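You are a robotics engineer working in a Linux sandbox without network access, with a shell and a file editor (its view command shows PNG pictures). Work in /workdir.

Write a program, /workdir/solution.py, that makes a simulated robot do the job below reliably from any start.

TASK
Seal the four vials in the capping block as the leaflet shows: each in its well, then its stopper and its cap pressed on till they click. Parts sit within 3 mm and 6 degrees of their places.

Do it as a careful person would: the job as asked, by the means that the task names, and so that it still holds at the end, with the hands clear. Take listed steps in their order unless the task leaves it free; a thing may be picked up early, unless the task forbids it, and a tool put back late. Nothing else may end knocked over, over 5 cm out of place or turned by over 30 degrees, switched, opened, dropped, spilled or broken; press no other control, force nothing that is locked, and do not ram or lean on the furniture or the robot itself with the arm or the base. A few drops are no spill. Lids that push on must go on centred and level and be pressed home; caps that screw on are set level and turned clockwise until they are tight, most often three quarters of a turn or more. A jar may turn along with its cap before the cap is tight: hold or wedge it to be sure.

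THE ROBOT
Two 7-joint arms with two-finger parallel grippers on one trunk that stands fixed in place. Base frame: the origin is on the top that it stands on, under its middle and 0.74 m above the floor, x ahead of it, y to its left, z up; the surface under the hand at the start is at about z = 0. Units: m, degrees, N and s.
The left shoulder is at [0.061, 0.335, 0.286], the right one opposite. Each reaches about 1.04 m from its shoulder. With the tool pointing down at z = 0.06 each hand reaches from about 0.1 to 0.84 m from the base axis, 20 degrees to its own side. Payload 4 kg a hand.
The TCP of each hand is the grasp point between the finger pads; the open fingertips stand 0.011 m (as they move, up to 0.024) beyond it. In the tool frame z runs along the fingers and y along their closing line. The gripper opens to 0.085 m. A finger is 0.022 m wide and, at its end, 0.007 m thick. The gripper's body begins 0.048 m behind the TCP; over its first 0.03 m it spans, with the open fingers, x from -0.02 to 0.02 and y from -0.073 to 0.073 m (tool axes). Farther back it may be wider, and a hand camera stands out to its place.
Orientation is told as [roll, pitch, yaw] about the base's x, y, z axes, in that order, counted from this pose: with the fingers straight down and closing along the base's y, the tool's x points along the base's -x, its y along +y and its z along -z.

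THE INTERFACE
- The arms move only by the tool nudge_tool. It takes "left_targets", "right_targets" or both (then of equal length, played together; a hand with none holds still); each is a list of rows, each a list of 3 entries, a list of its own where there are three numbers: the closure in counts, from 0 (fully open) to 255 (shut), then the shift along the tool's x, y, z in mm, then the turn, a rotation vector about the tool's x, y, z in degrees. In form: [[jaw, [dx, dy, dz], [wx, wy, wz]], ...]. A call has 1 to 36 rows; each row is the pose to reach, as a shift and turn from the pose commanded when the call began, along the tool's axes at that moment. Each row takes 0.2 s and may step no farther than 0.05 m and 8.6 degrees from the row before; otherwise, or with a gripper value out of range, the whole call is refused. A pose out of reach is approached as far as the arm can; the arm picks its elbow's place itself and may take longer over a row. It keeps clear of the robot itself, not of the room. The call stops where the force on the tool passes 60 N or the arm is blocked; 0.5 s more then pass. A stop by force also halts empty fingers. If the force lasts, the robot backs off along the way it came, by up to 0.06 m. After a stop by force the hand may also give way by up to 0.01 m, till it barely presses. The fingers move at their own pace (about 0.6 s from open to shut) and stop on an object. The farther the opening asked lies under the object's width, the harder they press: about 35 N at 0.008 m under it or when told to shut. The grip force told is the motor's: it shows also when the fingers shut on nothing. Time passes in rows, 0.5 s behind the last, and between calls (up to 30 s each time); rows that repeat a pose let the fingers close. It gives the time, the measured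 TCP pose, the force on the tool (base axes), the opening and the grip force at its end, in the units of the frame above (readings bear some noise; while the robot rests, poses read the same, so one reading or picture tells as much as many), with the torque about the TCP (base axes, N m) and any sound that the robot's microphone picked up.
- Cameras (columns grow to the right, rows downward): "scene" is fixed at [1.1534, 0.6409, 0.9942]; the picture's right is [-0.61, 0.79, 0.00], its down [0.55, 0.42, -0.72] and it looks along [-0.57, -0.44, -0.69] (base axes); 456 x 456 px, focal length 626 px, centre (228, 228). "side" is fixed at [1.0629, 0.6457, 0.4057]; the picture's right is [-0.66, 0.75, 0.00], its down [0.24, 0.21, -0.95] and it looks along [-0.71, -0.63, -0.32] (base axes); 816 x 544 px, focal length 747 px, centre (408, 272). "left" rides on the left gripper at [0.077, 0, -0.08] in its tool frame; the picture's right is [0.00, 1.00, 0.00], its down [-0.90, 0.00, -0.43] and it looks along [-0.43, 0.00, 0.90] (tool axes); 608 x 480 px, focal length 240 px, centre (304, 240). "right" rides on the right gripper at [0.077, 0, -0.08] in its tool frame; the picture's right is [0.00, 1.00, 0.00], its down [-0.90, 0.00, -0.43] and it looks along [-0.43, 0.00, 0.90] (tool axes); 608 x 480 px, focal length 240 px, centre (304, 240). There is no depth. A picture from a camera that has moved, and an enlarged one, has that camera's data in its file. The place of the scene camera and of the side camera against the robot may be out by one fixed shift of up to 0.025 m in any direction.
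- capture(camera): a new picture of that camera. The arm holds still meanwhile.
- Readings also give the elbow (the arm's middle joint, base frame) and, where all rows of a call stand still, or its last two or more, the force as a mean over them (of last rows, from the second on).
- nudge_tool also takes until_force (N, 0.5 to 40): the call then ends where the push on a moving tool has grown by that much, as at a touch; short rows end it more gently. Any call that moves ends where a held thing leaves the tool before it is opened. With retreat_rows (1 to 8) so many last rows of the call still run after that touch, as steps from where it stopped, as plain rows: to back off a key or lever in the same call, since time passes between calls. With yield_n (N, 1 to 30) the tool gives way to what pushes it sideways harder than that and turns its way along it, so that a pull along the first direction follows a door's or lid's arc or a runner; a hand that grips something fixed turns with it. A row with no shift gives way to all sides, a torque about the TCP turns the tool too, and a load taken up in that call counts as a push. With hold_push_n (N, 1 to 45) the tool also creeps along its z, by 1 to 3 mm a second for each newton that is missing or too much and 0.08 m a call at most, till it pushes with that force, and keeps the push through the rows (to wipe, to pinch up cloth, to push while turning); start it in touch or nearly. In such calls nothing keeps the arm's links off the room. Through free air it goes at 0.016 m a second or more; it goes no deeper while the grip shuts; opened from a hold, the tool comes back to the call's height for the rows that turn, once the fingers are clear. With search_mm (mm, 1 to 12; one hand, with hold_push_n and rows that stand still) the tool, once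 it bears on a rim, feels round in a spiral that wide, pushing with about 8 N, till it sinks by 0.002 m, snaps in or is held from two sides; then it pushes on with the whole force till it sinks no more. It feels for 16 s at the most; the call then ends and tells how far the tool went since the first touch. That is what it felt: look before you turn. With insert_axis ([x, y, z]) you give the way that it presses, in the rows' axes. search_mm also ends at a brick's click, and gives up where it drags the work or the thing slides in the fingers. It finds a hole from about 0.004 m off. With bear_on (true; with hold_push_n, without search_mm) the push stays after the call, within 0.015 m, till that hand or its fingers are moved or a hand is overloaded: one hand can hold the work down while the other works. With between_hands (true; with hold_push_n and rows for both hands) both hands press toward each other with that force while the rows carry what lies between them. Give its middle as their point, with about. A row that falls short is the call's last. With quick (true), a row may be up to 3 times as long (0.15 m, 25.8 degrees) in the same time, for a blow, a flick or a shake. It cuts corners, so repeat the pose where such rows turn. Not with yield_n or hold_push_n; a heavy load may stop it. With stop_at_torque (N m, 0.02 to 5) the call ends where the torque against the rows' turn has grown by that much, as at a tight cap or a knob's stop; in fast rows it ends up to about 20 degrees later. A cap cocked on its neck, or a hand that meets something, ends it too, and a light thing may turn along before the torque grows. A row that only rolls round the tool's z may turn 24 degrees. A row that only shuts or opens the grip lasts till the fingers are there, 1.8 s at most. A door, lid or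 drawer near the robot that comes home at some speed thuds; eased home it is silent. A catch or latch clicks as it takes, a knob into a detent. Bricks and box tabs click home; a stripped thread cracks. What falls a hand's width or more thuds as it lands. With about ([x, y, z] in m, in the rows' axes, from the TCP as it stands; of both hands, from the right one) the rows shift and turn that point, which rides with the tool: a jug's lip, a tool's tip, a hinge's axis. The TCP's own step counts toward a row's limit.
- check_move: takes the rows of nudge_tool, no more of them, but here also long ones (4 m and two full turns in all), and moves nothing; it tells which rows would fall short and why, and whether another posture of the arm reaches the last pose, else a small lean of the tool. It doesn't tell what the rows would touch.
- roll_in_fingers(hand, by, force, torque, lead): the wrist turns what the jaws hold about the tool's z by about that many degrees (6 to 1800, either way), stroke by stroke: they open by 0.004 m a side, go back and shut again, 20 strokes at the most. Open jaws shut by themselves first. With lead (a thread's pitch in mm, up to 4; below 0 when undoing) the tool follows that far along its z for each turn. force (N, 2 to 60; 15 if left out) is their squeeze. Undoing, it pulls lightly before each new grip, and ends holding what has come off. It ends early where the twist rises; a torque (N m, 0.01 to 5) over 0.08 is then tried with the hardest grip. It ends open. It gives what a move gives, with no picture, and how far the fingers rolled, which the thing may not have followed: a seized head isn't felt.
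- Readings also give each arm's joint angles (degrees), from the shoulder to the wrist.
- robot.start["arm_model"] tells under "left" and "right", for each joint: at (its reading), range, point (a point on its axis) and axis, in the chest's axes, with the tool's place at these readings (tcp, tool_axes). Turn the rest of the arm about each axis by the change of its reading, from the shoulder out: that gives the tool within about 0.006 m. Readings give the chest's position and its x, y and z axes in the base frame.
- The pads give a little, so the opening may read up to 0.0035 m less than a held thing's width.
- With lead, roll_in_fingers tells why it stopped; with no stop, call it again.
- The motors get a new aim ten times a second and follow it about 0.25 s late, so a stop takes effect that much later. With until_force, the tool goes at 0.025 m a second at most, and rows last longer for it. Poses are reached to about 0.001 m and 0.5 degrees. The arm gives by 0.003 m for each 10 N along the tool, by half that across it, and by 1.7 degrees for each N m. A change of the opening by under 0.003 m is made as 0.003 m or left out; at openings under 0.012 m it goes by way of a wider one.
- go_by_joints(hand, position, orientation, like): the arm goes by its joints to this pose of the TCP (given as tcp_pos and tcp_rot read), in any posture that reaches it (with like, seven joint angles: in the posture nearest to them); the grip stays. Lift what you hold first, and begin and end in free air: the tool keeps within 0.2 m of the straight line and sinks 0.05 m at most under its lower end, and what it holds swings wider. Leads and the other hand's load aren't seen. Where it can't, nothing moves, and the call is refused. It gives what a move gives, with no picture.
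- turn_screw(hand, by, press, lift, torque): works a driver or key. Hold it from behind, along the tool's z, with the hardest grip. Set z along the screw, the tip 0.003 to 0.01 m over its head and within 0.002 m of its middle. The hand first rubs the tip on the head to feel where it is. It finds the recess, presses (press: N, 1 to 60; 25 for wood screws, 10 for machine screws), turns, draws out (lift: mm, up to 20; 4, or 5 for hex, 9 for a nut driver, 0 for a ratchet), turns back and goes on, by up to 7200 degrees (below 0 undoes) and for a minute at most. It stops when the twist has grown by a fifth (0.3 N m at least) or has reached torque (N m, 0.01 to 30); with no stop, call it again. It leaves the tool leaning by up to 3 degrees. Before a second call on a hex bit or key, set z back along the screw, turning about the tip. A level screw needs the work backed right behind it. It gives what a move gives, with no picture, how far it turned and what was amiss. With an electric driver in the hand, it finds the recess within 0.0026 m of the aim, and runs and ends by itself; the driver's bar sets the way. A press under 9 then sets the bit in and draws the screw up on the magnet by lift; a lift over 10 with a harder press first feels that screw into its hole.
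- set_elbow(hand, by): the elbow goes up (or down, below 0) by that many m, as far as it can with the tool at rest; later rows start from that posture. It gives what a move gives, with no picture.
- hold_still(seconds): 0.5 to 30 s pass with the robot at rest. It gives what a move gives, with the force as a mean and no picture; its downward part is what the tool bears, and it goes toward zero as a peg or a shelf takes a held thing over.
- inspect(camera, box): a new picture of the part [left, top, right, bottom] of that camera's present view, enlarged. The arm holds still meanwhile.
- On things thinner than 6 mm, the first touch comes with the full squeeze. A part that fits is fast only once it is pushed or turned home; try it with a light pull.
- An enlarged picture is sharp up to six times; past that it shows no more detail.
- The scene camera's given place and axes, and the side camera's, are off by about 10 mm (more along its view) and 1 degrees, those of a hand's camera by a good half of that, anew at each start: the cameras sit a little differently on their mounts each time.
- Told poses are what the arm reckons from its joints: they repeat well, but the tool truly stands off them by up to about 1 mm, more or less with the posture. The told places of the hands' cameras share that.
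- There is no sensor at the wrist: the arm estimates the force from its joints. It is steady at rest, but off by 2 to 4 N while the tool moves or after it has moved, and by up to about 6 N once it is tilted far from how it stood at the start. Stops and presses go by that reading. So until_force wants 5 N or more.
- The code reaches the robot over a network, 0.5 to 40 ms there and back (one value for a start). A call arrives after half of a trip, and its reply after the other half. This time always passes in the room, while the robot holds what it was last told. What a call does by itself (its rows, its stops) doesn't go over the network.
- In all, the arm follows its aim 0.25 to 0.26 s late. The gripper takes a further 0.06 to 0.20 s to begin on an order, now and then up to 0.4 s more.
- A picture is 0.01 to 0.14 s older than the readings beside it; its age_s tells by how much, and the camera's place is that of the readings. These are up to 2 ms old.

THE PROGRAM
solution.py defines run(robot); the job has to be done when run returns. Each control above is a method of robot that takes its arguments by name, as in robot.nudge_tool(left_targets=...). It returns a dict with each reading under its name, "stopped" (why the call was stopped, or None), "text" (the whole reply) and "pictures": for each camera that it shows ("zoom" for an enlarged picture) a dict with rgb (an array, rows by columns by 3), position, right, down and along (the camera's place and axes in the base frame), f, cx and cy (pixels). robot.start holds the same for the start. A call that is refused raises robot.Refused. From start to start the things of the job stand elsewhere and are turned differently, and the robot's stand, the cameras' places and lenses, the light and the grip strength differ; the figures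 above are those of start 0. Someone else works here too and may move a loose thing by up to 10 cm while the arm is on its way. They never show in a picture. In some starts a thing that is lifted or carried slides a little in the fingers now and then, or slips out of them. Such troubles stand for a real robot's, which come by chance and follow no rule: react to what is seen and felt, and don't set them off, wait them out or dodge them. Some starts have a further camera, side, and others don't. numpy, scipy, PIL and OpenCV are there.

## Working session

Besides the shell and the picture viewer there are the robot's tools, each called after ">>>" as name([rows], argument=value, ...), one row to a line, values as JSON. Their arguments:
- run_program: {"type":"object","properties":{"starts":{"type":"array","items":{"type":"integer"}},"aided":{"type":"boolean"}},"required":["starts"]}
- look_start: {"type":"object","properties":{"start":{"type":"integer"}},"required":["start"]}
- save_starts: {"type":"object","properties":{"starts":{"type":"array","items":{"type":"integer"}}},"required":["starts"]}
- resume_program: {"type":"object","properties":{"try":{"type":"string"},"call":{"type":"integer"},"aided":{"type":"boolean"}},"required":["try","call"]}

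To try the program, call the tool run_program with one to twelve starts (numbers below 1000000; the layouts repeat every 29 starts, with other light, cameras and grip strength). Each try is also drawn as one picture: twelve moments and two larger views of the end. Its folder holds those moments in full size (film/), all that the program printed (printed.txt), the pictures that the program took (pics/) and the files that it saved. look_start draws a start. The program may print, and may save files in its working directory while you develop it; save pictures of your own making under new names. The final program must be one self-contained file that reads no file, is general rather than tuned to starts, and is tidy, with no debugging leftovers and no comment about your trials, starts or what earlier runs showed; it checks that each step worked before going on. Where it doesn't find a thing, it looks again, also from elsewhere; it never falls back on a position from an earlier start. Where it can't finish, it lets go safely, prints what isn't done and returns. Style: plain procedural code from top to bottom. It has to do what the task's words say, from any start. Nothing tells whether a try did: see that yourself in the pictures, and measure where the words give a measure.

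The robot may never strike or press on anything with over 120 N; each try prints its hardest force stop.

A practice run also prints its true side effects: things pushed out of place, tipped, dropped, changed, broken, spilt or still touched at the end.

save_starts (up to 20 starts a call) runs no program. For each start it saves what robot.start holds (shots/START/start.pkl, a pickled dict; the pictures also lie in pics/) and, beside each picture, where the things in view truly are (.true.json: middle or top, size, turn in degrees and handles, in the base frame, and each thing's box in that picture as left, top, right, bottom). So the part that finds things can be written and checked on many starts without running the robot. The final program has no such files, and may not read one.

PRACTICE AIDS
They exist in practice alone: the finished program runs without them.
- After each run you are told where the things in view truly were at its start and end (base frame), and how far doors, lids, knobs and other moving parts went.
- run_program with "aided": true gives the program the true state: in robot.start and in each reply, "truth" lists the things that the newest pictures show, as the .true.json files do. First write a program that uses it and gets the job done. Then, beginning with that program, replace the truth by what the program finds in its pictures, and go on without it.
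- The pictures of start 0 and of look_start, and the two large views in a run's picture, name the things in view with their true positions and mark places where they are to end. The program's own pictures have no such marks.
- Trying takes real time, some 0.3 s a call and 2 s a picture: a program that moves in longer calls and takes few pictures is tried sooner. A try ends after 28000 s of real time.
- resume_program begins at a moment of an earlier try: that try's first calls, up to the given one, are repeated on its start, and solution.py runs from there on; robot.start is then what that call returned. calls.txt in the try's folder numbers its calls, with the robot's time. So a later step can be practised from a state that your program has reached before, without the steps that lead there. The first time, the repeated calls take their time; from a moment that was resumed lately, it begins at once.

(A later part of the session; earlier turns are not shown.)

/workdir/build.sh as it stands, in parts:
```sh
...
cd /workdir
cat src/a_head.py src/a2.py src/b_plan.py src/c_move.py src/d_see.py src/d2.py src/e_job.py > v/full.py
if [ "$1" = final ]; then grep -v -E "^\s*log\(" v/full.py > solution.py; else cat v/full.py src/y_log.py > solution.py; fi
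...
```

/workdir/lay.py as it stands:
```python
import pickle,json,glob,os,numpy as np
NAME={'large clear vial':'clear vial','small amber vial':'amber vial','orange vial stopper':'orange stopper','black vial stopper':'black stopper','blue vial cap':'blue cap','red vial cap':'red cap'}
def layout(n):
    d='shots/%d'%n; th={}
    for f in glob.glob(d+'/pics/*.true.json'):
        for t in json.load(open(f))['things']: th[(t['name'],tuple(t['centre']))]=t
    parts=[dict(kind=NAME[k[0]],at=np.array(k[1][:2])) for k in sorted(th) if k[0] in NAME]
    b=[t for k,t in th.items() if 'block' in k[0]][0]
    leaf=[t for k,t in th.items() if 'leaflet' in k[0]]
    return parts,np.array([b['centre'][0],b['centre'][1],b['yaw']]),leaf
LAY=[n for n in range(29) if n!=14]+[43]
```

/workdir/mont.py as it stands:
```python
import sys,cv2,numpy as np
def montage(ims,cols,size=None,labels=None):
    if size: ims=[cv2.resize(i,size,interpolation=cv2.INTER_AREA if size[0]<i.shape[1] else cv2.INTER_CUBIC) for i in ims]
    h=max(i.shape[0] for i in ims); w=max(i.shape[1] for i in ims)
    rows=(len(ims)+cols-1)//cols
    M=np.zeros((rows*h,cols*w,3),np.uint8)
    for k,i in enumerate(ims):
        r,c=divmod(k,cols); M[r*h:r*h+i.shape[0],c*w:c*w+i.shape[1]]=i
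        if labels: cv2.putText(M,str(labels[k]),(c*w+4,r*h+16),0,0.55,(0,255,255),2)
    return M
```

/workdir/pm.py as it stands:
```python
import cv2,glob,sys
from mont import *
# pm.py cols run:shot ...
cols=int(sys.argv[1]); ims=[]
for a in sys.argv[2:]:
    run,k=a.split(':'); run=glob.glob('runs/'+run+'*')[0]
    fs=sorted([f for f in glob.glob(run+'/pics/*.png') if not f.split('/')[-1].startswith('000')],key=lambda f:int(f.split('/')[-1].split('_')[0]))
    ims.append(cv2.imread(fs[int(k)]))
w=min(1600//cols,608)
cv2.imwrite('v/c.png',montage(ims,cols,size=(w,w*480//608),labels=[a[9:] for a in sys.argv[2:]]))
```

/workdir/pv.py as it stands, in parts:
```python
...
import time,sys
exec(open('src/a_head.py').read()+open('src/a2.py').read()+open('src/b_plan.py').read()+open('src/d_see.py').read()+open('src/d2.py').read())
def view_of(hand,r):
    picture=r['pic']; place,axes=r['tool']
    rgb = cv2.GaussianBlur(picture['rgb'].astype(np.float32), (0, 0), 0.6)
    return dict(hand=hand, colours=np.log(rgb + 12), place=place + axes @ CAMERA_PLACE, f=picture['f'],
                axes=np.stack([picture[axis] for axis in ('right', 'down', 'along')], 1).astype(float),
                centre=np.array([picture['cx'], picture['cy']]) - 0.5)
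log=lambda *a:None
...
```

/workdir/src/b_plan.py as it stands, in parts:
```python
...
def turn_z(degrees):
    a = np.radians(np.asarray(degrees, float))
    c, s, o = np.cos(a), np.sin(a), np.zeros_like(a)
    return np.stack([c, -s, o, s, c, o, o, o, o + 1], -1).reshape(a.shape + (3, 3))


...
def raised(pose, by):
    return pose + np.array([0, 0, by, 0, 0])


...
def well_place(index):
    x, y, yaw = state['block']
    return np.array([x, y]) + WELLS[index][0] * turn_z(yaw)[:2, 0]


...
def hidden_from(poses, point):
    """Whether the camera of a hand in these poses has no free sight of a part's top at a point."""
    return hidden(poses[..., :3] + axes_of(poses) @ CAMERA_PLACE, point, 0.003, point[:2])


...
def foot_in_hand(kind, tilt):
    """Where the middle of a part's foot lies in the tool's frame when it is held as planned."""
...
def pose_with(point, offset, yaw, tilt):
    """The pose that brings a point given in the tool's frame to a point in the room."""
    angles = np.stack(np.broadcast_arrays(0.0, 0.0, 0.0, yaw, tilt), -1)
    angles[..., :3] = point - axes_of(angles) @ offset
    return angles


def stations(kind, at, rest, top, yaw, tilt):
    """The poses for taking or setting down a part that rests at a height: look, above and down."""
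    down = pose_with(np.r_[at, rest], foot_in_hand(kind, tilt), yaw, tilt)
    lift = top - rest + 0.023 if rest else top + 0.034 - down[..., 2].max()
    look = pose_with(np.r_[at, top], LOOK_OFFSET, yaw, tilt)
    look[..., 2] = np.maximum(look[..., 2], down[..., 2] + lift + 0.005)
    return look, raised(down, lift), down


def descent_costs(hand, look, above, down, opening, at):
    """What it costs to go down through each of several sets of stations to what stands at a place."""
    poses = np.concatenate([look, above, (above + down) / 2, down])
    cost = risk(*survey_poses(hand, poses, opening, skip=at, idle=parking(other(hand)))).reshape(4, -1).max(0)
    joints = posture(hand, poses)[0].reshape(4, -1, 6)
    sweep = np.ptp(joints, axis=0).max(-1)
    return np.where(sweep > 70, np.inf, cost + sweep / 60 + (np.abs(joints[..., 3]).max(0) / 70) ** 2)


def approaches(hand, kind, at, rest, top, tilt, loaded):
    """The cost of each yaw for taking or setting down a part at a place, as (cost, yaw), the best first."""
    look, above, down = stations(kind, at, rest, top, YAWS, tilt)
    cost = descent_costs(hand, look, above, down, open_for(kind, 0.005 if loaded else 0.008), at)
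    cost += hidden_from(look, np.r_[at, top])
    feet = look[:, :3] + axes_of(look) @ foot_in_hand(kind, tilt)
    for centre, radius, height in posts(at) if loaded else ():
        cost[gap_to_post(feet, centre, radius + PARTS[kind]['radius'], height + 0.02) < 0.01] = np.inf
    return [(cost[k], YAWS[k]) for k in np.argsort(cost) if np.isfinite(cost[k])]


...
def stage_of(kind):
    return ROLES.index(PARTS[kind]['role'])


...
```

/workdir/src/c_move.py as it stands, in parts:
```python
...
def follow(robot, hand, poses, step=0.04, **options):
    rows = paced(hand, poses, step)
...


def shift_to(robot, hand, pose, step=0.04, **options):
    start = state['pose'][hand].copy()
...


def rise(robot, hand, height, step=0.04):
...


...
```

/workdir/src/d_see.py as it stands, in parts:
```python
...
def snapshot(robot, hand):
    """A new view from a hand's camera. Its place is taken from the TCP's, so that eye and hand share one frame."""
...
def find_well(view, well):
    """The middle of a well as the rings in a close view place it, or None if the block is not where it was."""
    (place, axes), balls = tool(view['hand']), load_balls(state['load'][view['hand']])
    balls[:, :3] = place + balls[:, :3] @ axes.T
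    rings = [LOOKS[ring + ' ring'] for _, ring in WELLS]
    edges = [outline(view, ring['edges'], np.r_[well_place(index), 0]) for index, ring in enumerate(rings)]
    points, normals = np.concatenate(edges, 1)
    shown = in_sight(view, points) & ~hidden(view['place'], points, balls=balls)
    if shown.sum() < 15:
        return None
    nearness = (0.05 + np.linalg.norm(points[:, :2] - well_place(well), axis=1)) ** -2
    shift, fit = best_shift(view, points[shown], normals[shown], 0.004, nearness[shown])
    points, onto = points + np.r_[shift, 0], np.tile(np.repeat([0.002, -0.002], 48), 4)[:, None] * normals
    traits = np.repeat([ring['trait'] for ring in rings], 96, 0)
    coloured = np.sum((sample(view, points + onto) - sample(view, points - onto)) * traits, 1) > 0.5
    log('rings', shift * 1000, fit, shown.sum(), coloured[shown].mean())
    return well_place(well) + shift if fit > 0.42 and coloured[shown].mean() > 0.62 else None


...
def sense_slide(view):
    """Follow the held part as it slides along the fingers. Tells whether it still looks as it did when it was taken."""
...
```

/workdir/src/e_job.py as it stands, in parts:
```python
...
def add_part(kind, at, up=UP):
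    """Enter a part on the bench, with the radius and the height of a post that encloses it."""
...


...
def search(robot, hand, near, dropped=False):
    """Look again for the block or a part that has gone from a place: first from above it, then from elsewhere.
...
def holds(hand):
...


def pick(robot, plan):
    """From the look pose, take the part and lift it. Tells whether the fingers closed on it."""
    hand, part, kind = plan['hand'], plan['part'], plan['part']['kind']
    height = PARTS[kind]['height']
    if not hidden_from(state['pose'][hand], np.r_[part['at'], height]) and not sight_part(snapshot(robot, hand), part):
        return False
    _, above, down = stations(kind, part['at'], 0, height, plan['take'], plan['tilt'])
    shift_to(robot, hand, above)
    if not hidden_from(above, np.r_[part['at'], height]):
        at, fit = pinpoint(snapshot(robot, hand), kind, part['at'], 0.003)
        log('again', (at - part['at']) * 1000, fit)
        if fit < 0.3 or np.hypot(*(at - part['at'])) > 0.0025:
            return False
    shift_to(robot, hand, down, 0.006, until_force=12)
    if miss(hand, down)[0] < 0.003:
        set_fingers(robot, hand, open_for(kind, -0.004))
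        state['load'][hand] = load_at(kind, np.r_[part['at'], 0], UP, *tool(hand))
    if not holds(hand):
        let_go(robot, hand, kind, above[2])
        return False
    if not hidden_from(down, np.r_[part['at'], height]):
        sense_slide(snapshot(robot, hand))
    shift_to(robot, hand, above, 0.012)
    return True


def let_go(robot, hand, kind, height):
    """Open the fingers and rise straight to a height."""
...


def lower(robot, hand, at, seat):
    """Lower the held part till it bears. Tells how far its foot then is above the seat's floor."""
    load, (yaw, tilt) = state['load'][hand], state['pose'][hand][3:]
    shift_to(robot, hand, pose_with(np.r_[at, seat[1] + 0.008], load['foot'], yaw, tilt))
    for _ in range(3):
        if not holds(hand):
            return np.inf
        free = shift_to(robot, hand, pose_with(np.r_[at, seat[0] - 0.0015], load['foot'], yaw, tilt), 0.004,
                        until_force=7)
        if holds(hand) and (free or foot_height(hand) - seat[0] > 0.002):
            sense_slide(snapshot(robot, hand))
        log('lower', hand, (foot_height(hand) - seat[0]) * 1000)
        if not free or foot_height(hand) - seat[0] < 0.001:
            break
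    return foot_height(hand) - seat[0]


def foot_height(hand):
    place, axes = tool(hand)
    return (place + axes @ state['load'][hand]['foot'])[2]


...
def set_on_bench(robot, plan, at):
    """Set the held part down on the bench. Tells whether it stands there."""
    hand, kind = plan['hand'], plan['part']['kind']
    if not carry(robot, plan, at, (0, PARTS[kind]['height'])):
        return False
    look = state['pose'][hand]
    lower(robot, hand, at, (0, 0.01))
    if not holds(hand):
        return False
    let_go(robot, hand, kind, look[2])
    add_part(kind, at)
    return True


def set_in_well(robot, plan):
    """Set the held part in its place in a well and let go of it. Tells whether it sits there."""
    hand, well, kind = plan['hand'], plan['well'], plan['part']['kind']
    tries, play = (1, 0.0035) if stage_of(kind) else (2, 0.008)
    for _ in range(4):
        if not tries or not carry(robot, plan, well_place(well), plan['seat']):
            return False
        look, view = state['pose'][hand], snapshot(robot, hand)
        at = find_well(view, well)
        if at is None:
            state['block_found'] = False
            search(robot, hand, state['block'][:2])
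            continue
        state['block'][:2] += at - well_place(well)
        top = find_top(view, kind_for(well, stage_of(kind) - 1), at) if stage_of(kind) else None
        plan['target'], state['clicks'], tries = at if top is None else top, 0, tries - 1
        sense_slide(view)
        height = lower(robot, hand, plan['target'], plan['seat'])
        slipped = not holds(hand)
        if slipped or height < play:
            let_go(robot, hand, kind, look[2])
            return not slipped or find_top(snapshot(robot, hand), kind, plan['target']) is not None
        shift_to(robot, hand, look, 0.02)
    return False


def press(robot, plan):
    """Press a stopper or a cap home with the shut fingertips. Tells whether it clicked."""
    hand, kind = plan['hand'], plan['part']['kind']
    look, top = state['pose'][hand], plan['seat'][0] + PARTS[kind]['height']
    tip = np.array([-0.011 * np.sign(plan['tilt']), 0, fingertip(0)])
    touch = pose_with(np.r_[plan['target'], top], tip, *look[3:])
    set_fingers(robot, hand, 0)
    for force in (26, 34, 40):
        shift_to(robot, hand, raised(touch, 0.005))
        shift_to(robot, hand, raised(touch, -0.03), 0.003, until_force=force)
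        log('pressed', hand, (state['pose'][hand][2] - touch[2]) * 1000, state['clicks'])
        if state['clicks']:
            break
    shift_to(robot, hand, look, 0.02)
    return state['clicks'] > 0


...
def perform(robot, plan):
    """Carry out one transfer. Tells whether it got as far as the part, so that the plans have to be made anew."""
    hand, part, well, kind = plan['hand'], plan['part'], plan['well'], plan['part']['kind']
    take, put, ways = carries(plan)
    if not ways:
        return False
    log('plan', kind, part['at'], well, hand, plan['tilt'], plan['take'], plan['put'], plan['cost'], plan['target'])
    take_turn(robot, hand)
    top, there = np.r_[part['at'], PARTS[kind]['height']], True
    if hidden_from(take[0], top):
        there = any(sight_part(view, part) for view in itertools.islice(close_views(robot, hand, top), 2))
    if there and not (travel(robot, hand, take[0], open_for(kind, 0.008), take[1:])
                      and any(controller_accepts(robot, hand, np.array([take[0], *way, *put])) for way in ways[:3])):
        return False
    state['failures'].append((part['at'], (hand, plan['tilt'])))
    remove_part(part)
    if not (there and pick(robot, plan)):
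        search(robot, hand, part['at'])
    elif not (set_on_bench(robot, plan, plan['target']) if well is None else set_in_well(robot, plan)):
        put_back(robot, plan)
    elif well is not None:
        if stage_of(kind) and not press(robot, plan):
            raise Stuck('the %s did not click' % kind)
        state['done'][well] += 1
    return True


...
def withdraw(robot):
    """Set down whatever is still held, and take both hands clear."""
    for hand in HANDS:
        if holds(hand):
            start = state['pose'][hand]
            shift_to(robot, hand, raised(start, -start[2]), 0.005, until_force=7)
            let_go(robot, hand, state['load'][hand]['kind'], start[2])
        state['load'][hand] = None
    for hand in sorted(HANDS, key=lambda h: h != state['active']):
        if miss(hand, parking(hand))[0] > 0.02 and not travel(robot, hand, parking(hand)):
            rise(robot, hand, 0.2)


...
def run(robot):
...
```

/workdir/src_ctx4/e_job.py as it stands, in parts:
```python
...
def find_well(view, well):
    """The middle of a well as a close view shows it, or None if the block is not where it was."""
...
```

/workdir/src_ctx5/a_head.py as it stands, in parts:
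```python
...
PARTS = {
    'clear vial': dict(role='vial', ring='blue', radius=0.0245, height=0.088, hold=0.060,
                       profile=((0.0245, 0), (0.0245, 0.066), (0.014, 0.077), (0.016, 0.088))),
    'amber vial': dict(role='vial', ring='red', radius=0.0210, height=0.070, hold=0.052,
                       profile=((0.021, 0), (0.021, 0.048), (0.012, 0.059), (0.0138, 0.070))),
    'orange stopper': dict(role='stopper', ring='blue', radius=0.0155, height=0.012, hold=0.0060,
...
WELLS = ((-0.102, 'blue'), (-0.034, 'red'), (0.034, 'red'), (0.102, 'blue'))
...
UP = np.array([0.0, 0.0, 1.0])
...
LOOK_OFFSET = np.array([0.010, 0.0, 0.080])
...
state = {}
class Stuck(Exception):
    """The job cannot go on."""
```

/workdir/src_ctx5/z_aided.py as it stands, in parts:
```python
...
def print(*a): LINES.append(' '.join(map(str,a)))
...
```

```bash
cd /workdir && python3 - <<'E'
import re
def sub(f,a,b,n=1):
    s=open(f).read(); assert s.count(a)==n,(f,a,s.count(a)); open(f,'w').write(s.replace(a,b))
E='src/e_job.py'
sub(E,'''    if not hidden_from(down, np.r_[part['at'], height]):
        sense_slide(snapshot(robot, hand))
    shift_to(robot, hand, above, 0.012)
''','''    if hidden_from(down, np.r_[part['at'], height]):
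        shift_to(robot, hand, above, 0.012)
    sense_slide(snapshot(robot, hand))
    shift_to(robot, hand, above, 0.012)
''')
s=open(E).read(); i=s.index('def lower('); j=s.index('def foot_height')
open(E,'w').write(s[:i]+'''def set_down_here(robot, hand):
    """Lower the held part straight down till it bears, however it sits in the fingers, and let go of it."""
    start = state['pose'][hand]
    shift_to(robot, hand, raised(start, -start[2]), 0.005, until_force=7)
    let_go(robot, hand, state['load'][hand]['kind'], start[2])


def lower(robot, hand, at, seat, view):
    """From the look pose, lower the held part till it bears. Tells how far its foot then is above the seat's floor."""
    load, look = state['load'][hand], state['pose'][hand]
    if not sense_slide(view):
        return np.inf
    hover = pose_with(np.r_[at, seat[1] + 0.008], load['foot'], *look[3:])
    follow(robot, hand, np.array([look, raised(hover, 0.7 * max(look[2] - hover[2], 0)), hover]))
    for _ in range(3):
        if not holds(hand):
            return np.inf
        free = shift_to(robot, hand, pose_with(np.r_[at, seat[0] - 0.0015], load['foot'], *look[3:]), 0.004,
                        until_force=7)
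        doubtful = free or foot_height(hand) - seat[0] > 0.002
        if holds(hand) and doubtful and not sense_slide(snapshot(robot, hand)):
            return np.inf
        log('lower', hand, (foot_height(hand) - seat[0]) * 1000)
        if not free or foot_height(hand) - seat[0] < 0.001:
            break
    return foot_height(hand) - seat[0]


'''+s[j:])
sub(E,'''    look = state['pose'][hand]
    lower(robot, hand, at, (0, 0.01))
    if not holds(hand):
        return False
    let_go(robot, hand, kind, look[2])
    add_part(kind, at)
    return True
''','''    look = state['pose'][hand]
    if lower(robot, hand, at, (0, 0.01), snapshot(robot, hand)) < 0.008 and holds(hand):
        let_go(robot, hand, kind, look[2])
        add_part(kind, at)
        return True
    if holds(hand):
        shift_to(robot, hand, stations(kind, at, 0, PARTS[kind]['height'], *look[3:])[1], 0.02)
        set_down_here(robot, hand)
    return False
''')
sub(E,'''        sense_slide(view)
        height = lower(robot, hand, plan['target'], plan['seat'])
''','''        height = lower(robot, hand, plan['target'], plan['seat'], view)
''')
sub(E,'''        shift_to(robot, hand, look, 0.02)
    return False
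''','''        rise(robot, hand, look[2], 0.02)
    return False
''')
sub(E,'''        shift_to(robot, hand, raised(touch, -0.03), 0.003, until_force=force)
        log('pressed', hand, (state['pose'][hand][2] - touch[2]) * 1000, state['clicks'])
        if state['clicks']:
            break
''','''        met_nothing = shift_to(robot, hand, raised(touch, -0.03), 0.003, until_force=force)
        log('pressed', hand, (state['pose'][hand][2] - touch[2]) * 1000, state['clicks'])
        if state['clicks'] or met_nothing:
            break
''')
sub(E,'''    elif well is not None:
        if stage_of(kind) and not press(robot, plan):
            raise Stuck('the %s did not click' % kind)
        state['done'][well] += 1
    return True
''','''    elif well is not None and (not stage_of(kind) or press(robot, plan)):
        state['done'][well] += 1
    elif well is not None:
        print('The %s did not click; it may have fallen off.' % kind)
        search(robot, hand, plan['target'], dropped=True)
    return True
''')
sub(E,'''            start = state['pose'][hand]
            shift_to(robot, hand, raised(start, -start[2]), 0.005, until_force=7)
            let_go(robot, hand, state['load'][hand]['kind'], start[2])
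        state['load'][hand] = None
''','''            set_down_here(robot, hand)
        state['load'][hand] = None
''')
E
cat > p18.py <<'E'
from pv import *
from multiprocessing import Pool
def one(run):
    R=load(run); out=[]; P=sys.modules['pv']
    for k,r in enumerate(R):
        L=r['load']
        if not L or not r['truth'] or not 0.09<r['tool'][0][2]<0.2 or r['block'] is None: continue
        L.setdefault('up',UP@r['tool'][1])
        state.update(mount=r['mount'],block=r['block'].copy(),parts=[],done=r['done'],load={r['hand']:L}); pl,ax=r['tool']; v=view_of(r['hand'],r)
        aim=(pl+ax@LOOK_OFFSET)[:2]; w=min(range(4),key=lambda i:np.hypot(*(well_place(i)-aim)))
        if np.hypot(*(well_place(w)-aim))>0.006 or ('vial' not in L['kind'] and pl[2]<0.13): continue
        P.tool=lambda h:r['tool']; got=[]; P.log=lambda *a:got.append(a)
        at=find_well(v,w)
        b=[t for t in r['truth'] if 'block' in t['name']][0]; tw=min([np.array(b['centre'][:2])+o*turn_z(b['yaw'])[:2,0] for o,c in WELLS],key=lambda p:np.hypot(*(p-aim)))
        out.append(('vial' in L['kind'],run[4:],k,*(got[0][2:] if got else (0,0,0)),9 if at is None else np.hypot(*(at-tw))*1000))
    return out
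if __name__=='__main__':
    O=[o for x in Pool(2).map(one,[r[5:] for r in sorted(glob.glob('runs/02[1-7]_*'))]) for o in x]
    for v in(True,False): print(np.percentile([o[3:] for o in O if o[0]==v],[0,5,50,95,100],axis=0).T)
    print([o for o in O if o[3]<0.48 or o[5]<0.72])
E
python3 p18.py
```

```text
[[  0.433   0.495   0.637   0.693   0.697]
 [ 58.     61.    163.5   322.75  352.   ]
 [  0.289   0.748   0.961   1.      1.   ]
 [  0.195   0.281   0.858   1.981   9.   ]]
[[  0.496   0.557   0.655   0.713   0.735]
 [ 71.     83.8   177.    228.6   244.   ]
 [  0.705   0.82    0.972   0.999   1.   ]
 [  0.036   0.156   0.686   1.669   2.178]]
[(True, 'start48', 53, np.float64(0.43293452322545717), np.int64(139), np.float64(0.6258992805755396), np.float64(0.8802082127892144)), (True, 'start48', 57, np.float64(0.45843254540547895), np.int64(142), np.float64(0.6197183098591549), 9), (True, 'start48', 61, np.float64(0.43873174451971436), np.int64(142), np.float64(0.2887323943661972), 9), (False, 'start46', 100, np.float64(0.49608616375035736), np.int64(146), np.float64(0.7054794520547946), np.float64(0.1971593967513211))]
```

```bash
cd /workdir && python3 - <<'E'
def sub(f,a,b,n=1):
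    s=open(f).read(); assert s.count(a)==n,(f,a,s.count(a)); open(f,'w').write(s.replace(a,b))
sub('src/d_see.py','''    balls[:, :3] = place + balls[:, :3] @ axes.T
''','''    balls = np.c_[place + balls[:, :3] @ axes.T, balls[:, 3] + 0.007]
''')
E
python3 p18.py; python3 pm.py 3 022_start48:53 022_start48:57 022_start48:61
```

```text
[[  0.      0.129   0.657   0.711   0.738]
 [  0.      8.    139.    300.    312.   ]
 [  0.      0.167   0.988   1.      1.   ]
 [  0.164   0.302   0.832   7.261   9.   ]]
[[  0.511   0.556   0.655   0.713   0.735]
 [ 48.     54.6   168.    224.8   244.   ]
 [  0.756   0.863   0.975   1.      1.   ]
 [  0.036   0.188   0.662   1.646   2.178]]
[(True, 'start54', 32, 0, 0, 0, 9), (True, 'start54', 35, 0, 0, 0, 9), (True, 'start54', 38, 0, 0, 0, 9), (True, 'start54', 41, 0, 0, 0, 9), (True, 'start57', 51, np.float64(0.5268260163209687), np.int64(96), np.float64(0.6666666666666666), np.float64(0.7162895363188682))]
```

View /workdir/v/c.png

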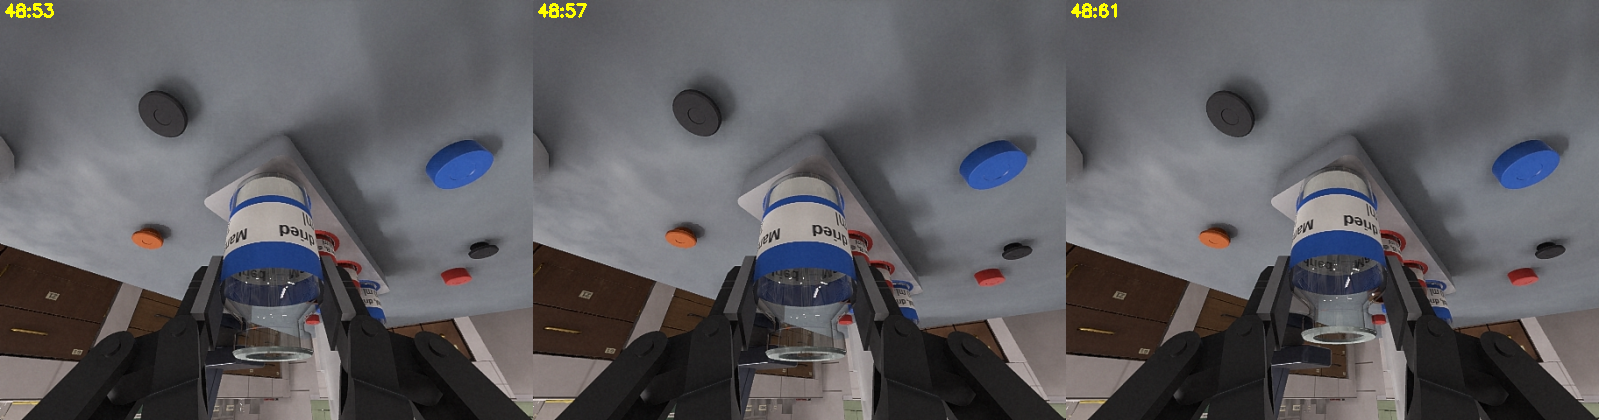

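```bash
cd /workdir && python3 - <<'E'
def sub(f,a,b,n=1):
    s=open(f).read(); assert s.count(a)==n,(f,a,s.count(a)); open(f,'w').write(s.replace(a,b))
B='src/b_plan.py'; E='src/e_job.py'
s=open(B).read(); i=s.index('def stations('); j=s.index('def descent_costs')
open(B,'w').write(s[:i]+'''def stations(kind, at, rest, top, yaw, tilt):
    """The poses for taking or setting down a part that rests at a height: look, above and down."""
    foot, t = foot_in_hand(kind, tilt), np.radians(tilt)
    down = pose_with(np.r_[at, rest], foot, yaw, tilt)
    if rest and not stage_of(kind):
        # A vial is held over the tops of its neighbours, and aside so that it does not hide its well.
        aside = (0.02 + 0.1 * max(t, 0)) * np.array([np.cos(t), 0, np.sin(t)])
        return pose_with(np.r_[at, 0.13], foot + aside, yaw, tilt), raised(down, 0.13 - rest), down
    lift = top - rest + 0.012 if rest else top + 0.034 - down[..., 2].max()
    look = pose_with(np.r_[at, top], LOOK_OFFSET, yaw, tilt)
    look[..., 2] = np.maximum(look[..., 2], down[..., 2] + lift + 0.005)
    return look, raised(down, lift), down


'''+s[j:])
sub(B,'height + 0.02) < 0.01]','height + 0.015) < 0.01]')
sub(E,'''    follow(robot, hand, np.array([look, raised(hover, 0.7 * max(look[2] - hover[2], 0)), hover]))
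''','''    shift_to(robot, hand, raised(hover, max(look[2] - hover[2], 0)))
    shift_to(robot, hand, hover, 0.02)
''')
sub('src/d_see.py','balls[:, 3] + 0.007]','balls[:, 3] + 0.005]')
E
./build.sh && cat t12.py
```

```text
1623 solution.py
# offline: whole sequence with routes, and the true clearance to the leaflet
from t9 import *
from multiprocessing import Pool
exec(open('src/e_job.py').read().split('def plans():')[1].join(['def plans():','']).split('def withdraw')[0])
def one(n):
    setup(n); t0=time.time(); out=[]; skipped=0; worst=0; steps=0
    for p in state['parts']: p['cost']=None
    while min(state['done'])<3 and steps<25:
        steps+=1
        for plan in plans():
            take,put,ways=carries(plan); h=plan['hand']; kind=plan['part']['kind']
            if not ways: skipped+=1; continue
            o=other(h)
            if np.abs(state['pose'][o]-parking(o)).max()>1e-6:
                if not routes(o,state['pose'][o],parking(o),0): out.append('NO PARK')
                state['pose'][o]=parking(o)
            state['active']=h
            if not routes(h,state['pose'][h],take[0],open_for(kind,0.008)): skipped+=1; continue
            state['parts']=[p for p in state['parts'] if p is not plan['part']]
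            if plan['well'] is None: state['parts'].append(dict(plan['part'],at=plan['target'],cost=None)); out.append('relay')
            else: state['done'][plan['well']]+=1
            state['pose'][h]=put[0]; worst=max(worst,plan['cost']); break
        else: out.append('STUCK %s'%state['done']); break
    return '%d: %.0fs skipped %d worst %.1f %s'%(n,time.time()-t0,skipped,worst,' '.join(out))
if __name__=='__main__':
    print(' | '.join(Pool(2).map(one,[int(a) for a in sys.argv[1:]] or list(LAY),1)))
```

```bash
cd /workdir && time timeout 560 python3 t12.py 17 0 19 25 4 20 14 2>&1 | tail -3
```

```text
    raise self._value
KeyError: 'ground'
real	0m20.612s
user	0m38.376s
sys	0m0.116s
```

```bash
cd /workdir && cat t9.py | head -30
```

```text
import time,sys
exec(''.join(open('src/%s.py'%f).read() for f in('a_head','a2','b_plan','d_see')))
from lay import *
np.set_printoptions(precision=2,suppress=True,linewidth=170)
in_sight=lambda v,p: np.ones(len(p),bool)
sample=lambda v,p: p*0
def setup(n):
    parts,block,leaf=layout(n)
    for p in parts: p.update(up=UP,size=(PARTS[p['kind']]['radius'],PARTS[p['kind']]['height']))
    state.update(parts=parts,block=block,done=[0]*4,pose={h:parking(h) for h in HANDS},active=None,failures=[],bumps=[],overview=[0,0])
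    cor=[block[:2]+turn_z(block[2])[:2,:2]@(BLOCK_HALF*[a,b]) for a in(-1,1) for b in(-1,1)]
    state['area']=ConvexHull([p['at'] for p in parts]+cor+[[0,0]]).equations
if __name__=='__main__':
  for n in [int(a) for a in sys.argv[1:]] or LAY:
    setup(n); t0=time.time(); out=[]; cs=[]
    for p in state['parts']:
        c=cost_in_its_turn(p,p['at']); cs.append(c)
        if c>4.5:
            R=relays(p); out.append('%s%s %.1f'%(p['kind'],p['at'],c)+(' relay %.1f %s%d to %s'%(R[0]['cost'],R[0]['hand'][0],R[0]['tilt'],R[0]['target']) if R else ' NO RELAY'))
    print(n,'%.0fs'%(time.time()-t0),'block',state['block'],'min %.1f med %.1f'%(min(cs),np.median(cs)),'spots',len(free_spots('clear vial')),''.join('\n     '+o for o in out),flush=True)
```

```bash
cd /workdir && sed -i "s/^    state\['area'\]=ConvexHull(\(.*\)).equations/    state['ground']=\1; state['area']=ConvexHull(state['ground']).equations/" t9.py && time timeout 560 python3 t12.py 2>&1 | tail -3
```

```text
0: 17s skipped 0 worst 2.8  | 1: 15s skipped 0 worst 1.5  | 2: 21s skipped 0 worst 5.7 relay | 3: 15s skipped 0 worst 1.6  | 4: 52s skipped 0 worst 4.9 relay relay | 5: 17s skipped 3 worst 3.5  | 6: 15s skipped 0 worst 2.5  | 7: 22s skipped 0 worst 5.3 relay | 8: 15s skipped 0 worst 3.9  | 9: 21s skipped 0 worst 4.2 relay | 10: 17s skipped 0 worst 2.6  | 11: 16s skipped 0 worst 2.1  | 12: 17s skipped 0 worst 2.0  | 13: 17s skipped 0 worst 1.9  | 15: 12s skipped 0 worst 2.9 STUCK [2, 1, 2, 2] | 16: 17s skipped 0 worst 1.6  | 17: 16s skipped 0 worst 2.9  | 18: 16s skipped 0 worst 3.3  | 19: 23s skipped 0 worst 4.8 relay | 20: 36s skipped 0 worst 6.8 relay relay relay | 21: 14s skipped 0 worst 1.7  | 22: 17s skipped 0 worst 2.8  | 23: 26s skipped 0 worst 4.5 relay | 24: 15s skipped 0 worst 1.2  | 25: 54s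 skipped 17 worst 8.2 relay relay | 26: 14s skipped 0 worst 1.2  | 27: 15s skipped 0 worst 1.6  | 28: 25s skipped 0 worst 7.4 relay | 43: 20s skipped 0 worst 4.3 
real	5m4.634s
user	9m51.976s
sys	0m0.293s
```

>>> run_program(starts=[46,58,48,52,54,15], aided=true)

```text
start 46: the program ran to its end; ended at 404 s after 371 calls; force stops 0; side effects: none; picture: runs/028_start46/film.png
truly, at the start (base frame, m): vial capping block middle [0.397, 0.083, 0.013], turned -175.0 degrees; large clear vial middle [0.438, 0.254, 0.044], turned 95.0 degrees; small amber vial middle [0.571, -0.014, 0.035], turned 137.0 degrees; small amber vial middle [0.604, 0.172, 0.035], turned -173.0 degrees; large clear vial middle [0.773, 0.018, 0.044], turned -14.0 degrees; orange vial stopper middle [0.379, -0.047, 0.006], turned 118.0 degrees; blue vial cap middle [0.434, 0.183, 0.007], turned -95.0 degrees; black vial stopper middle [0.648, 0.099, 0.006], turned 142.0 degrees; red vial cap middle [0.322, 0.303, 0.007], turned 55.0 degrees; black vial stopper middle [0.155, 0.15, 0.006], turned -28.0 degrees; red vial cap middle [0.25, -0.018, 0.007], turned -90.0 degrees; orange vial stopper middle [0.453, -0.089, 0.006], turned -160.0 degrees; blue vial cap middle [0.095, 0.023, 0.007], turned -40.0 degrees; vial sealing leaflet middle [0.478, -0.24, 0.133], turned -179.0 degrees
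truly, at the end (base frame, m): vial capping block middle [0.397, 0.083, 0.013], turned -175.0 degrees; large clear vial middle [0.499, 0.092, 0.05], turned 80.0 degrees; small amber vial middle [0.363, 0.08, 0.041], turned 131.0 degrees; small amber vial middle [0.431, 0.086, 0.041], turned 164.0 degrees; large clear vial middle [0.295, 0.074, 0.05], turned -29.0 degrees; orange vial stopper middle [0.295, 0.074, 0.092], turned 118.0 degrees; blue vial cap middle [0.498, 0.091, 0.096], turned -102.0 degrees; black vial stopper middle [0.431, 0.086, 0.074], turned 127.0 degrees; red vial cap middle [0.431, 0.086, 0.076], turned 33.0 degrees; black vial stopper middle [0.363, 0.08, 0.074], turned -52.0 degrees; red vial cap middle [0.363, 0.08, 0.076], turned -96.0 degrees; orange vial stopper middle [0.499, 0.092, 0.092], turned -145.0 degrees; blue vial cap middle [0.295, 0.074, 0.094], turned -29.0 degrees
All four vials are sealed.

start 58: the program ran to its end; ended at 386 s after 349 calls; force stops 0; side effects: none; picture: runs/028_start58/film.png
truly, at the start (base frame, m): vial capping block middle [0.375, 0.1, 0.013], turned -180.0 degrees; large clear vial middle [0.501, -0.037, 0.044], turned 48.0 degrees; small amber vial middle [0.576, 0.26, 0.035], turned 58.0 degrees; small amber vial middle [0.699, 0.227, 0.035], turned 179.0 degrees; large clear vial middle [0.713, -0.037, 0.044], turned -5.0 degrees; orange vial stopper middle [0.517, 0.18, 0.006], turned 51.0 degrees; blue vial cap middle [0.27, -0.052, 0.007], turned -53.0 degrees; black vial stopper middle [0.134, -0.035, 0.006], turned 95.0 degrees; red vial cap middle [0.27, 0.204, 0.007], turned 113.0 degrees; black vial stopper middle [0.073, 0.067, 0.006], turned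 -173.0 degrees; red vial cap middle [0.184, 0.105, 0.007], turned 78.0 degrees; orange vial stopper middle [0.012, -0.083, 0.006], turned 58.0 degrees; blue vial cap middle [0.405, 0.196, 0.007], turned -58.0 degrees; vial sealing leaflet middle [0.39, -0.241, 0.133], turned -174.0 degrees; cracked brown pump rotor middle [0.815, -0.07, 0.018], turned -180.0 degrees
truly, at the end (base frame, m): vial capping block middle [0.375, 0.1, 0.013], turned -180.0 degrees; large clear vial middle [0.477, 0.101, 0.05], turned 55.0 degrees; small amber vial middle [0.409, 0.1, 0.041], turned 29.0 degrees; small amber vial middle [0.341, 0.101, 0.041], turned 149.0 degrees; large clear vial middle [0.273, 0.101, 0.05], turned 27.0 degrees; blue vial cap middle [0.273, 0.101, 0.094], turned -46.0 degrees; black vial stopper middle [0.409, 0.1, 0.074], turned 141.0 degrees; red vial cap middle [0.41, 0.101, 0.078], turned 98.0 degrees; black vial stopper middle [0.341, 0.101, 0.074], turned 166.0 degrees; red vial cap middle [0.341, 0.101, 0.076], turned 63.0 degrees; orange vial stopper middle [0.273, 0.101, 0.092], turned 111.0 degrees; blue vial cap middle [0.477, 0.101, 0.094], turned -65.0 degrees
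All four vials are sealed.

start 48: the program ran to its end; ended at 435 s after 378 calls; force stops 0; side effects: none; picture: runs/028_start48/film.png
truly, at the start (base frame, m): vial capping block middle [0.206, 0.043, 0.013], turned -92.0 degrees; large clear vial middle [0.194, 0.421, 0.044], turned -127.0 degrees; small amber vial middle [0.342, 0.173, 0.035], turned -23.0 degrees; small amber vial middle [0.231, 0.327, 0.035], turned 21.0 degrees; large clear vial middle [0.32, 0.333, 0.044], turned 81.0 degrees; orange vial stopper middle [0.078, 0.018, 0.006], turned 172.0 degrees; blue vial cap middle [0.336, 0.081, 0.007], turned 30.0 degrees; black vial stopper middle [0.35, -0.082, 0.006], turned -16.0 degrees; red vial cap middle [0.32, -0.154, 0.007], turned 142.0 degrees; black vial stopper middle [0.199, 0.237, 0.006], turned -78.0 degrees; red vial cap middle [0.047, -0.228, 0.007], turned -73.0 degrees; orange vial stopper middle [0.065, 0.171, 0.006], turned -126.0 degrees; blue vial cap middle [0.108, -0.164, 0.007], turned 56.0 degrees; vial sealing leaflet middle [0.529, 0.054, 0.133], turned -91.0 degrees; cracked brown pump rotor middle [0.37, 0.515, 0.018], turned -90.0 degrees; white pump rotor middle [0.37, 0.605, 0.018], turned -90.0 degrees
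truly, at the end (base frame, m): vial capping block middle [0.206, 0.043, 0.013], turned -92.0 degrees; large clear vial middle [0.202, -0.058, 0.05], turned -21.0 degrees; small amber vial middle [0.207, 0.077, 0.041], turned -15.0 degrees; small amber vial middle [0.205, 0.009, 0.041], turned 14.0 degrees; large clear vial middle [0.21, 0.145, 0.05], turned 89.0 degrees; orange vial stopper middle [0.21, 0.145, 0.092], turned -135.0 degrees; blue vial cap middle [0.209, 0.145, 0.096], turned 45.0 degrees; black vial stopper middle [0.205, 0.009, 0.074], turned 14.0 degrees; red vial cap middle [0.207, 0.077, 0.076], turned 180.0 degrees; black vial stopper middle [0.207, 0.077, 0.074], turned -82.0 degrees; red vial cap middle [0.205, 0.009, 0.076], turned -35.0 degrees; orange vial stopper middle [0.202, -0.058, 0.092], turned -156.0 degrees; blue vial cap middle [0.202, -0.058, 0.094], turned 73.0 degrees; syrup pump leaflet middle [0.549, 0.695, 0.133], turned -90.0 degrees; white pump rotor middle [0.37, 0.605, 0.018], turned -90.0 degrees; brass pump nut middle [0.37, 0.675, 0.007], turned 180.0 degrees
All four vials are sealed.

start 52: the program ran to its end; ended at 431 s after 369 calls; force stops 0; side effects: none; picture: runs/028_start52/film.png
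truly, at the start (base frame, m): vial capping block middle [0.205, -0.006, 0.013], turned -97.0 degrees; large clear vial middle [0.295, 0.198, 0.044], turned 139.0 degrees; small amber vial middle [0.072, 0.23, 0.035], turned 121.0 degrees; small amber vial middle [0.344, 0.03, 0.035], turned 17.0 degrees; large clear vial middle [0.087, 0.096, 0.044], turned -139.0 degrees; orange vial stopper middle [0.083, -0.112, 0.006], turned 125.0 degrees; blue vial cap middle [0.286, -0.409, 0.007], turned 59.0 degrees; black vial stopper middle [0.304, -0.187, 0.006], turned 93.0 degrees; red vial cap middle [0.385, -0.045, 0.007], turned -174.0 degrees; black vial stopper middle [0.332, -0.239, 0.006], turned 144.0 degrees; red vial cap middle [0.097, -0.031, 0.007], turned 106.0 degrees; orange vial stopper middle [0.322, -0.12, 0.006], turned 16.0 degrees; blue vial cap middle [0.121, -0.235, 0.007], turned -63.0 degrees; vial sealing leaflet middle [0.554, 0.006, 0.133], turned -82.0 degrees
truly, at the end (base frame, m): vial capping block middle [0.205, -0.006, 0.013], turned -97.0 degrees; large clear vial middle [0.218, 0.096, 0.05], turned 140.0 degrees; small amber vial middle [0.201, -0.04, 0.041], turned -37.0 degrees; small amber vial middle [0.21, 0.028, 0.041], turned 31.0 degrees; large clear vial middle [0.193, -0.107, 0.05], turned -161.0 degrees; blue vial cap middle [0.193, -0.106, 0.096], turned 67.0 degrees; black vial stopper middle [0.201, -0.04, 0.074], turned 84.0 degrees; red vial cap middle [0.201, -0.04, 0.076], turned 164.0 degrees; black vial stopper middle [0.21, 0.028, 0.074], turned -165.0 degrees; red vial cap middle [0.21, 0.028, 0.076], turned 144.0 degrees; orange vial stopper middle [0.218, 0.096, 0.092], turned 48.0 degrees; blue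 vial cap middle [0.218, 0.096, 0.094], turned -77.0 degrees; syrup pump leaflet middle [0.549, 0.595, 0.133], turned -90.0 degrees; brass pump nut middle [0.37, 0.635, 0.007], turned 180.0 degrees; white pump rotor middle [0.37, 0.505, 0.018], turned -90.0 degrees
All four vials are sealed.

start 54: the program ran to its end; ended at 624 s after 520 calls; force stops 0; side effects: none; picture: runs/028_start54/film.png
truly, at the start (base frame, m): vial capping block middle [0.214, -0.416, 0.013], turned -87.0 degrees; large clear vial middle [0.213, -0.175, 0.044], turned 86.0 degrees; small amber vial middle [0.363, -0.326, 0.035], turned 149.0 degrees; small amber vial middle [0.099, -0.103, 0.035], turned 160.0 degrees; large clear vial middle [0.353, -0.253, 0.044], turned 3.0 degrees; orange vial stopper middle [0.084, -0.422, 0.006], turned 45.0 degrees; blue vial cap middle [0.109, -0.694, 0.007], turned -129.0 degrees; black vial stopper middle [-0.033, -0.323, 0.006], turned 166.0 degrees; red vial cap middle [0.361, -0.667, 0.007], turned 58.0 degrees; black vial stopper middle [0.171, -0.721, 0.006], turned -102.0 degrees; red vial cap middle [0.287, -0.651, 0.007], turned 34.0 degrees; orange vial stopper middle [0.203, -0.628, 0.006], turned -11.0 degrees; blue vial cap middle [0.23, -0.765, 0.007], turned 4.0 degrees; cracked brown pump rotor middle [0.37, 0.015, 0.018], turned -90.0 degrees; white pump rotor middle [0.37, 0.105, 0.018], turned -90.0 degrees; white pump rotor middle [0.2, 0.03, 0.018], turned -90.0 degrees
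truly, at the end (base frame, m): vial capping block middle [0.214, -0.416, 0.013], turned -87.0 degrees; large clear vial middle [0.208, -0.314, 0.05], turned 153.0 degrees; small amber vial middle [0.212, -0.382, 0.041], turned 152.0 degrees; small amber vial middle [0.216, -0.45, 0.041], turned 18.0 degrees; large clear vial middle [0.219, -0.518, 0.05], turned -41.0 degrees; orange vial stopper middle [0.208, -0.314, 0.092], turned 106.0 degrees; blue vial cap middle [0.219, -0.518, 0.094], turned -99.0 degrees; black vial stopper middle [0.212, -0.382, 0.074], turned -100.0 degrees; red vial cap middle [0.212, -0.382, 0.076], turned 133.0 degrees; black vial stopper middle [0.216, -0.45, 0.074], turned -65.0 degrees; red vial cap middle [0.216, -0.45, 0.076], turned 49.0 degrees; orange vial stopper middle [0.219, -0.518, 0.092], turned 5.0 degrees; blue vial cap middle [0.208, -0.314, 0.094], turned 96.0 degrees
All four vials are sealed.

start 15: the program ran to its end; ended at 452 s after 383 calls; force stops 0; side effects: none; picture: runs/028_start15/film.png
truly, at the start (base frame, m): vial capping block middle [0.225, -0.405, 0.013], turned -83.0 degrees; large clear vial middle [0.336, -0.248, 0.044], turned -28.0 degrees; small amber vial middle [0.248, -0.093, 0.035], turned -51.0 degrees; small amber vial middle [0.142, -0.096, 0.035], turned 112.0 degrees; large clear vial middle [0.382, -0.362, 0.044], turned 141.0 degrees; orange vial stopper middle [0.374, -0.508, 0.006], turned 165.0 degrees; blue vial cap middle [0.327, -0.617, 0.007], turned 173.0 degrees; red vial cap middle [0.36, -0.455, 0.007], turned 179.0 degrees; black vial stopper middle [0.131, -0.802, 0.006], turned 24.0 degrees; red vial cap middle [0.149, -0.702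, 0.007], turned 143.0 degrees; orange vial stopper middle [0.23, -0.651, 0.006], turned 29.0 degrees; blue vial cap middle [0.304, -0.775, 0.007], turned -88.0 degrees; vial sealing leaflet middle [0.556, -0.497, 0.133], turned -84.0 degrees; cracked brown pump rotor middle [0.37, 0.015, 0.018], turned -90.0 degrees; syrup pump leaflet middle [0.549, 0.195, 0.133], turned -90.0 degrees; white pump rotor middle [0.37, 0.105, 0.018], turned -90.0 degrees
truly, at the end (base frame, m): vial capping block middle [0.225, -0.405, 0.013], turned -83.0 degrees; large clear vial middle [0.212, -0.304, 0.05], turned -35.0 degrees; small amber vial middle [0.221, -0.372, 0.041], turned -74.0 degrees; small amber vial middle [0.229, -0.438, 0.041], turned -23.0 degrees; large clear vial middle [0.238, -0.507, 0.05], turned 96.0 degrees; orange vial stopper middle [0.212, -0.304, 0.092], turned -128.0 degrees; blue vial cap middle [0.212, -0.304, 0.094], turned -134.0 degrees; black vial stopper middle [0.221, -0.372, 0.074], turned 63.0 degrees; red vial cap middle [0.221, -0.372, 0.076], turned -165.0 degrees; black vial stopper middle [0.229, -0.438, 0.074], turned 107.0 degrees; red vial cap middle [0.229, -0.438, 0.076], turned 170.0 degrees; orange vial stopper middle [0.238, -0.507, 0.092], turned 44.0 degrees; blue vial cap middle [0.238, -0.507, 0.094], turned -73.0 degrees; vial sealing leaflet middle [0.556, -0.497, 0.133], turned -84.0 degrees
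All four vials are sealed.
```

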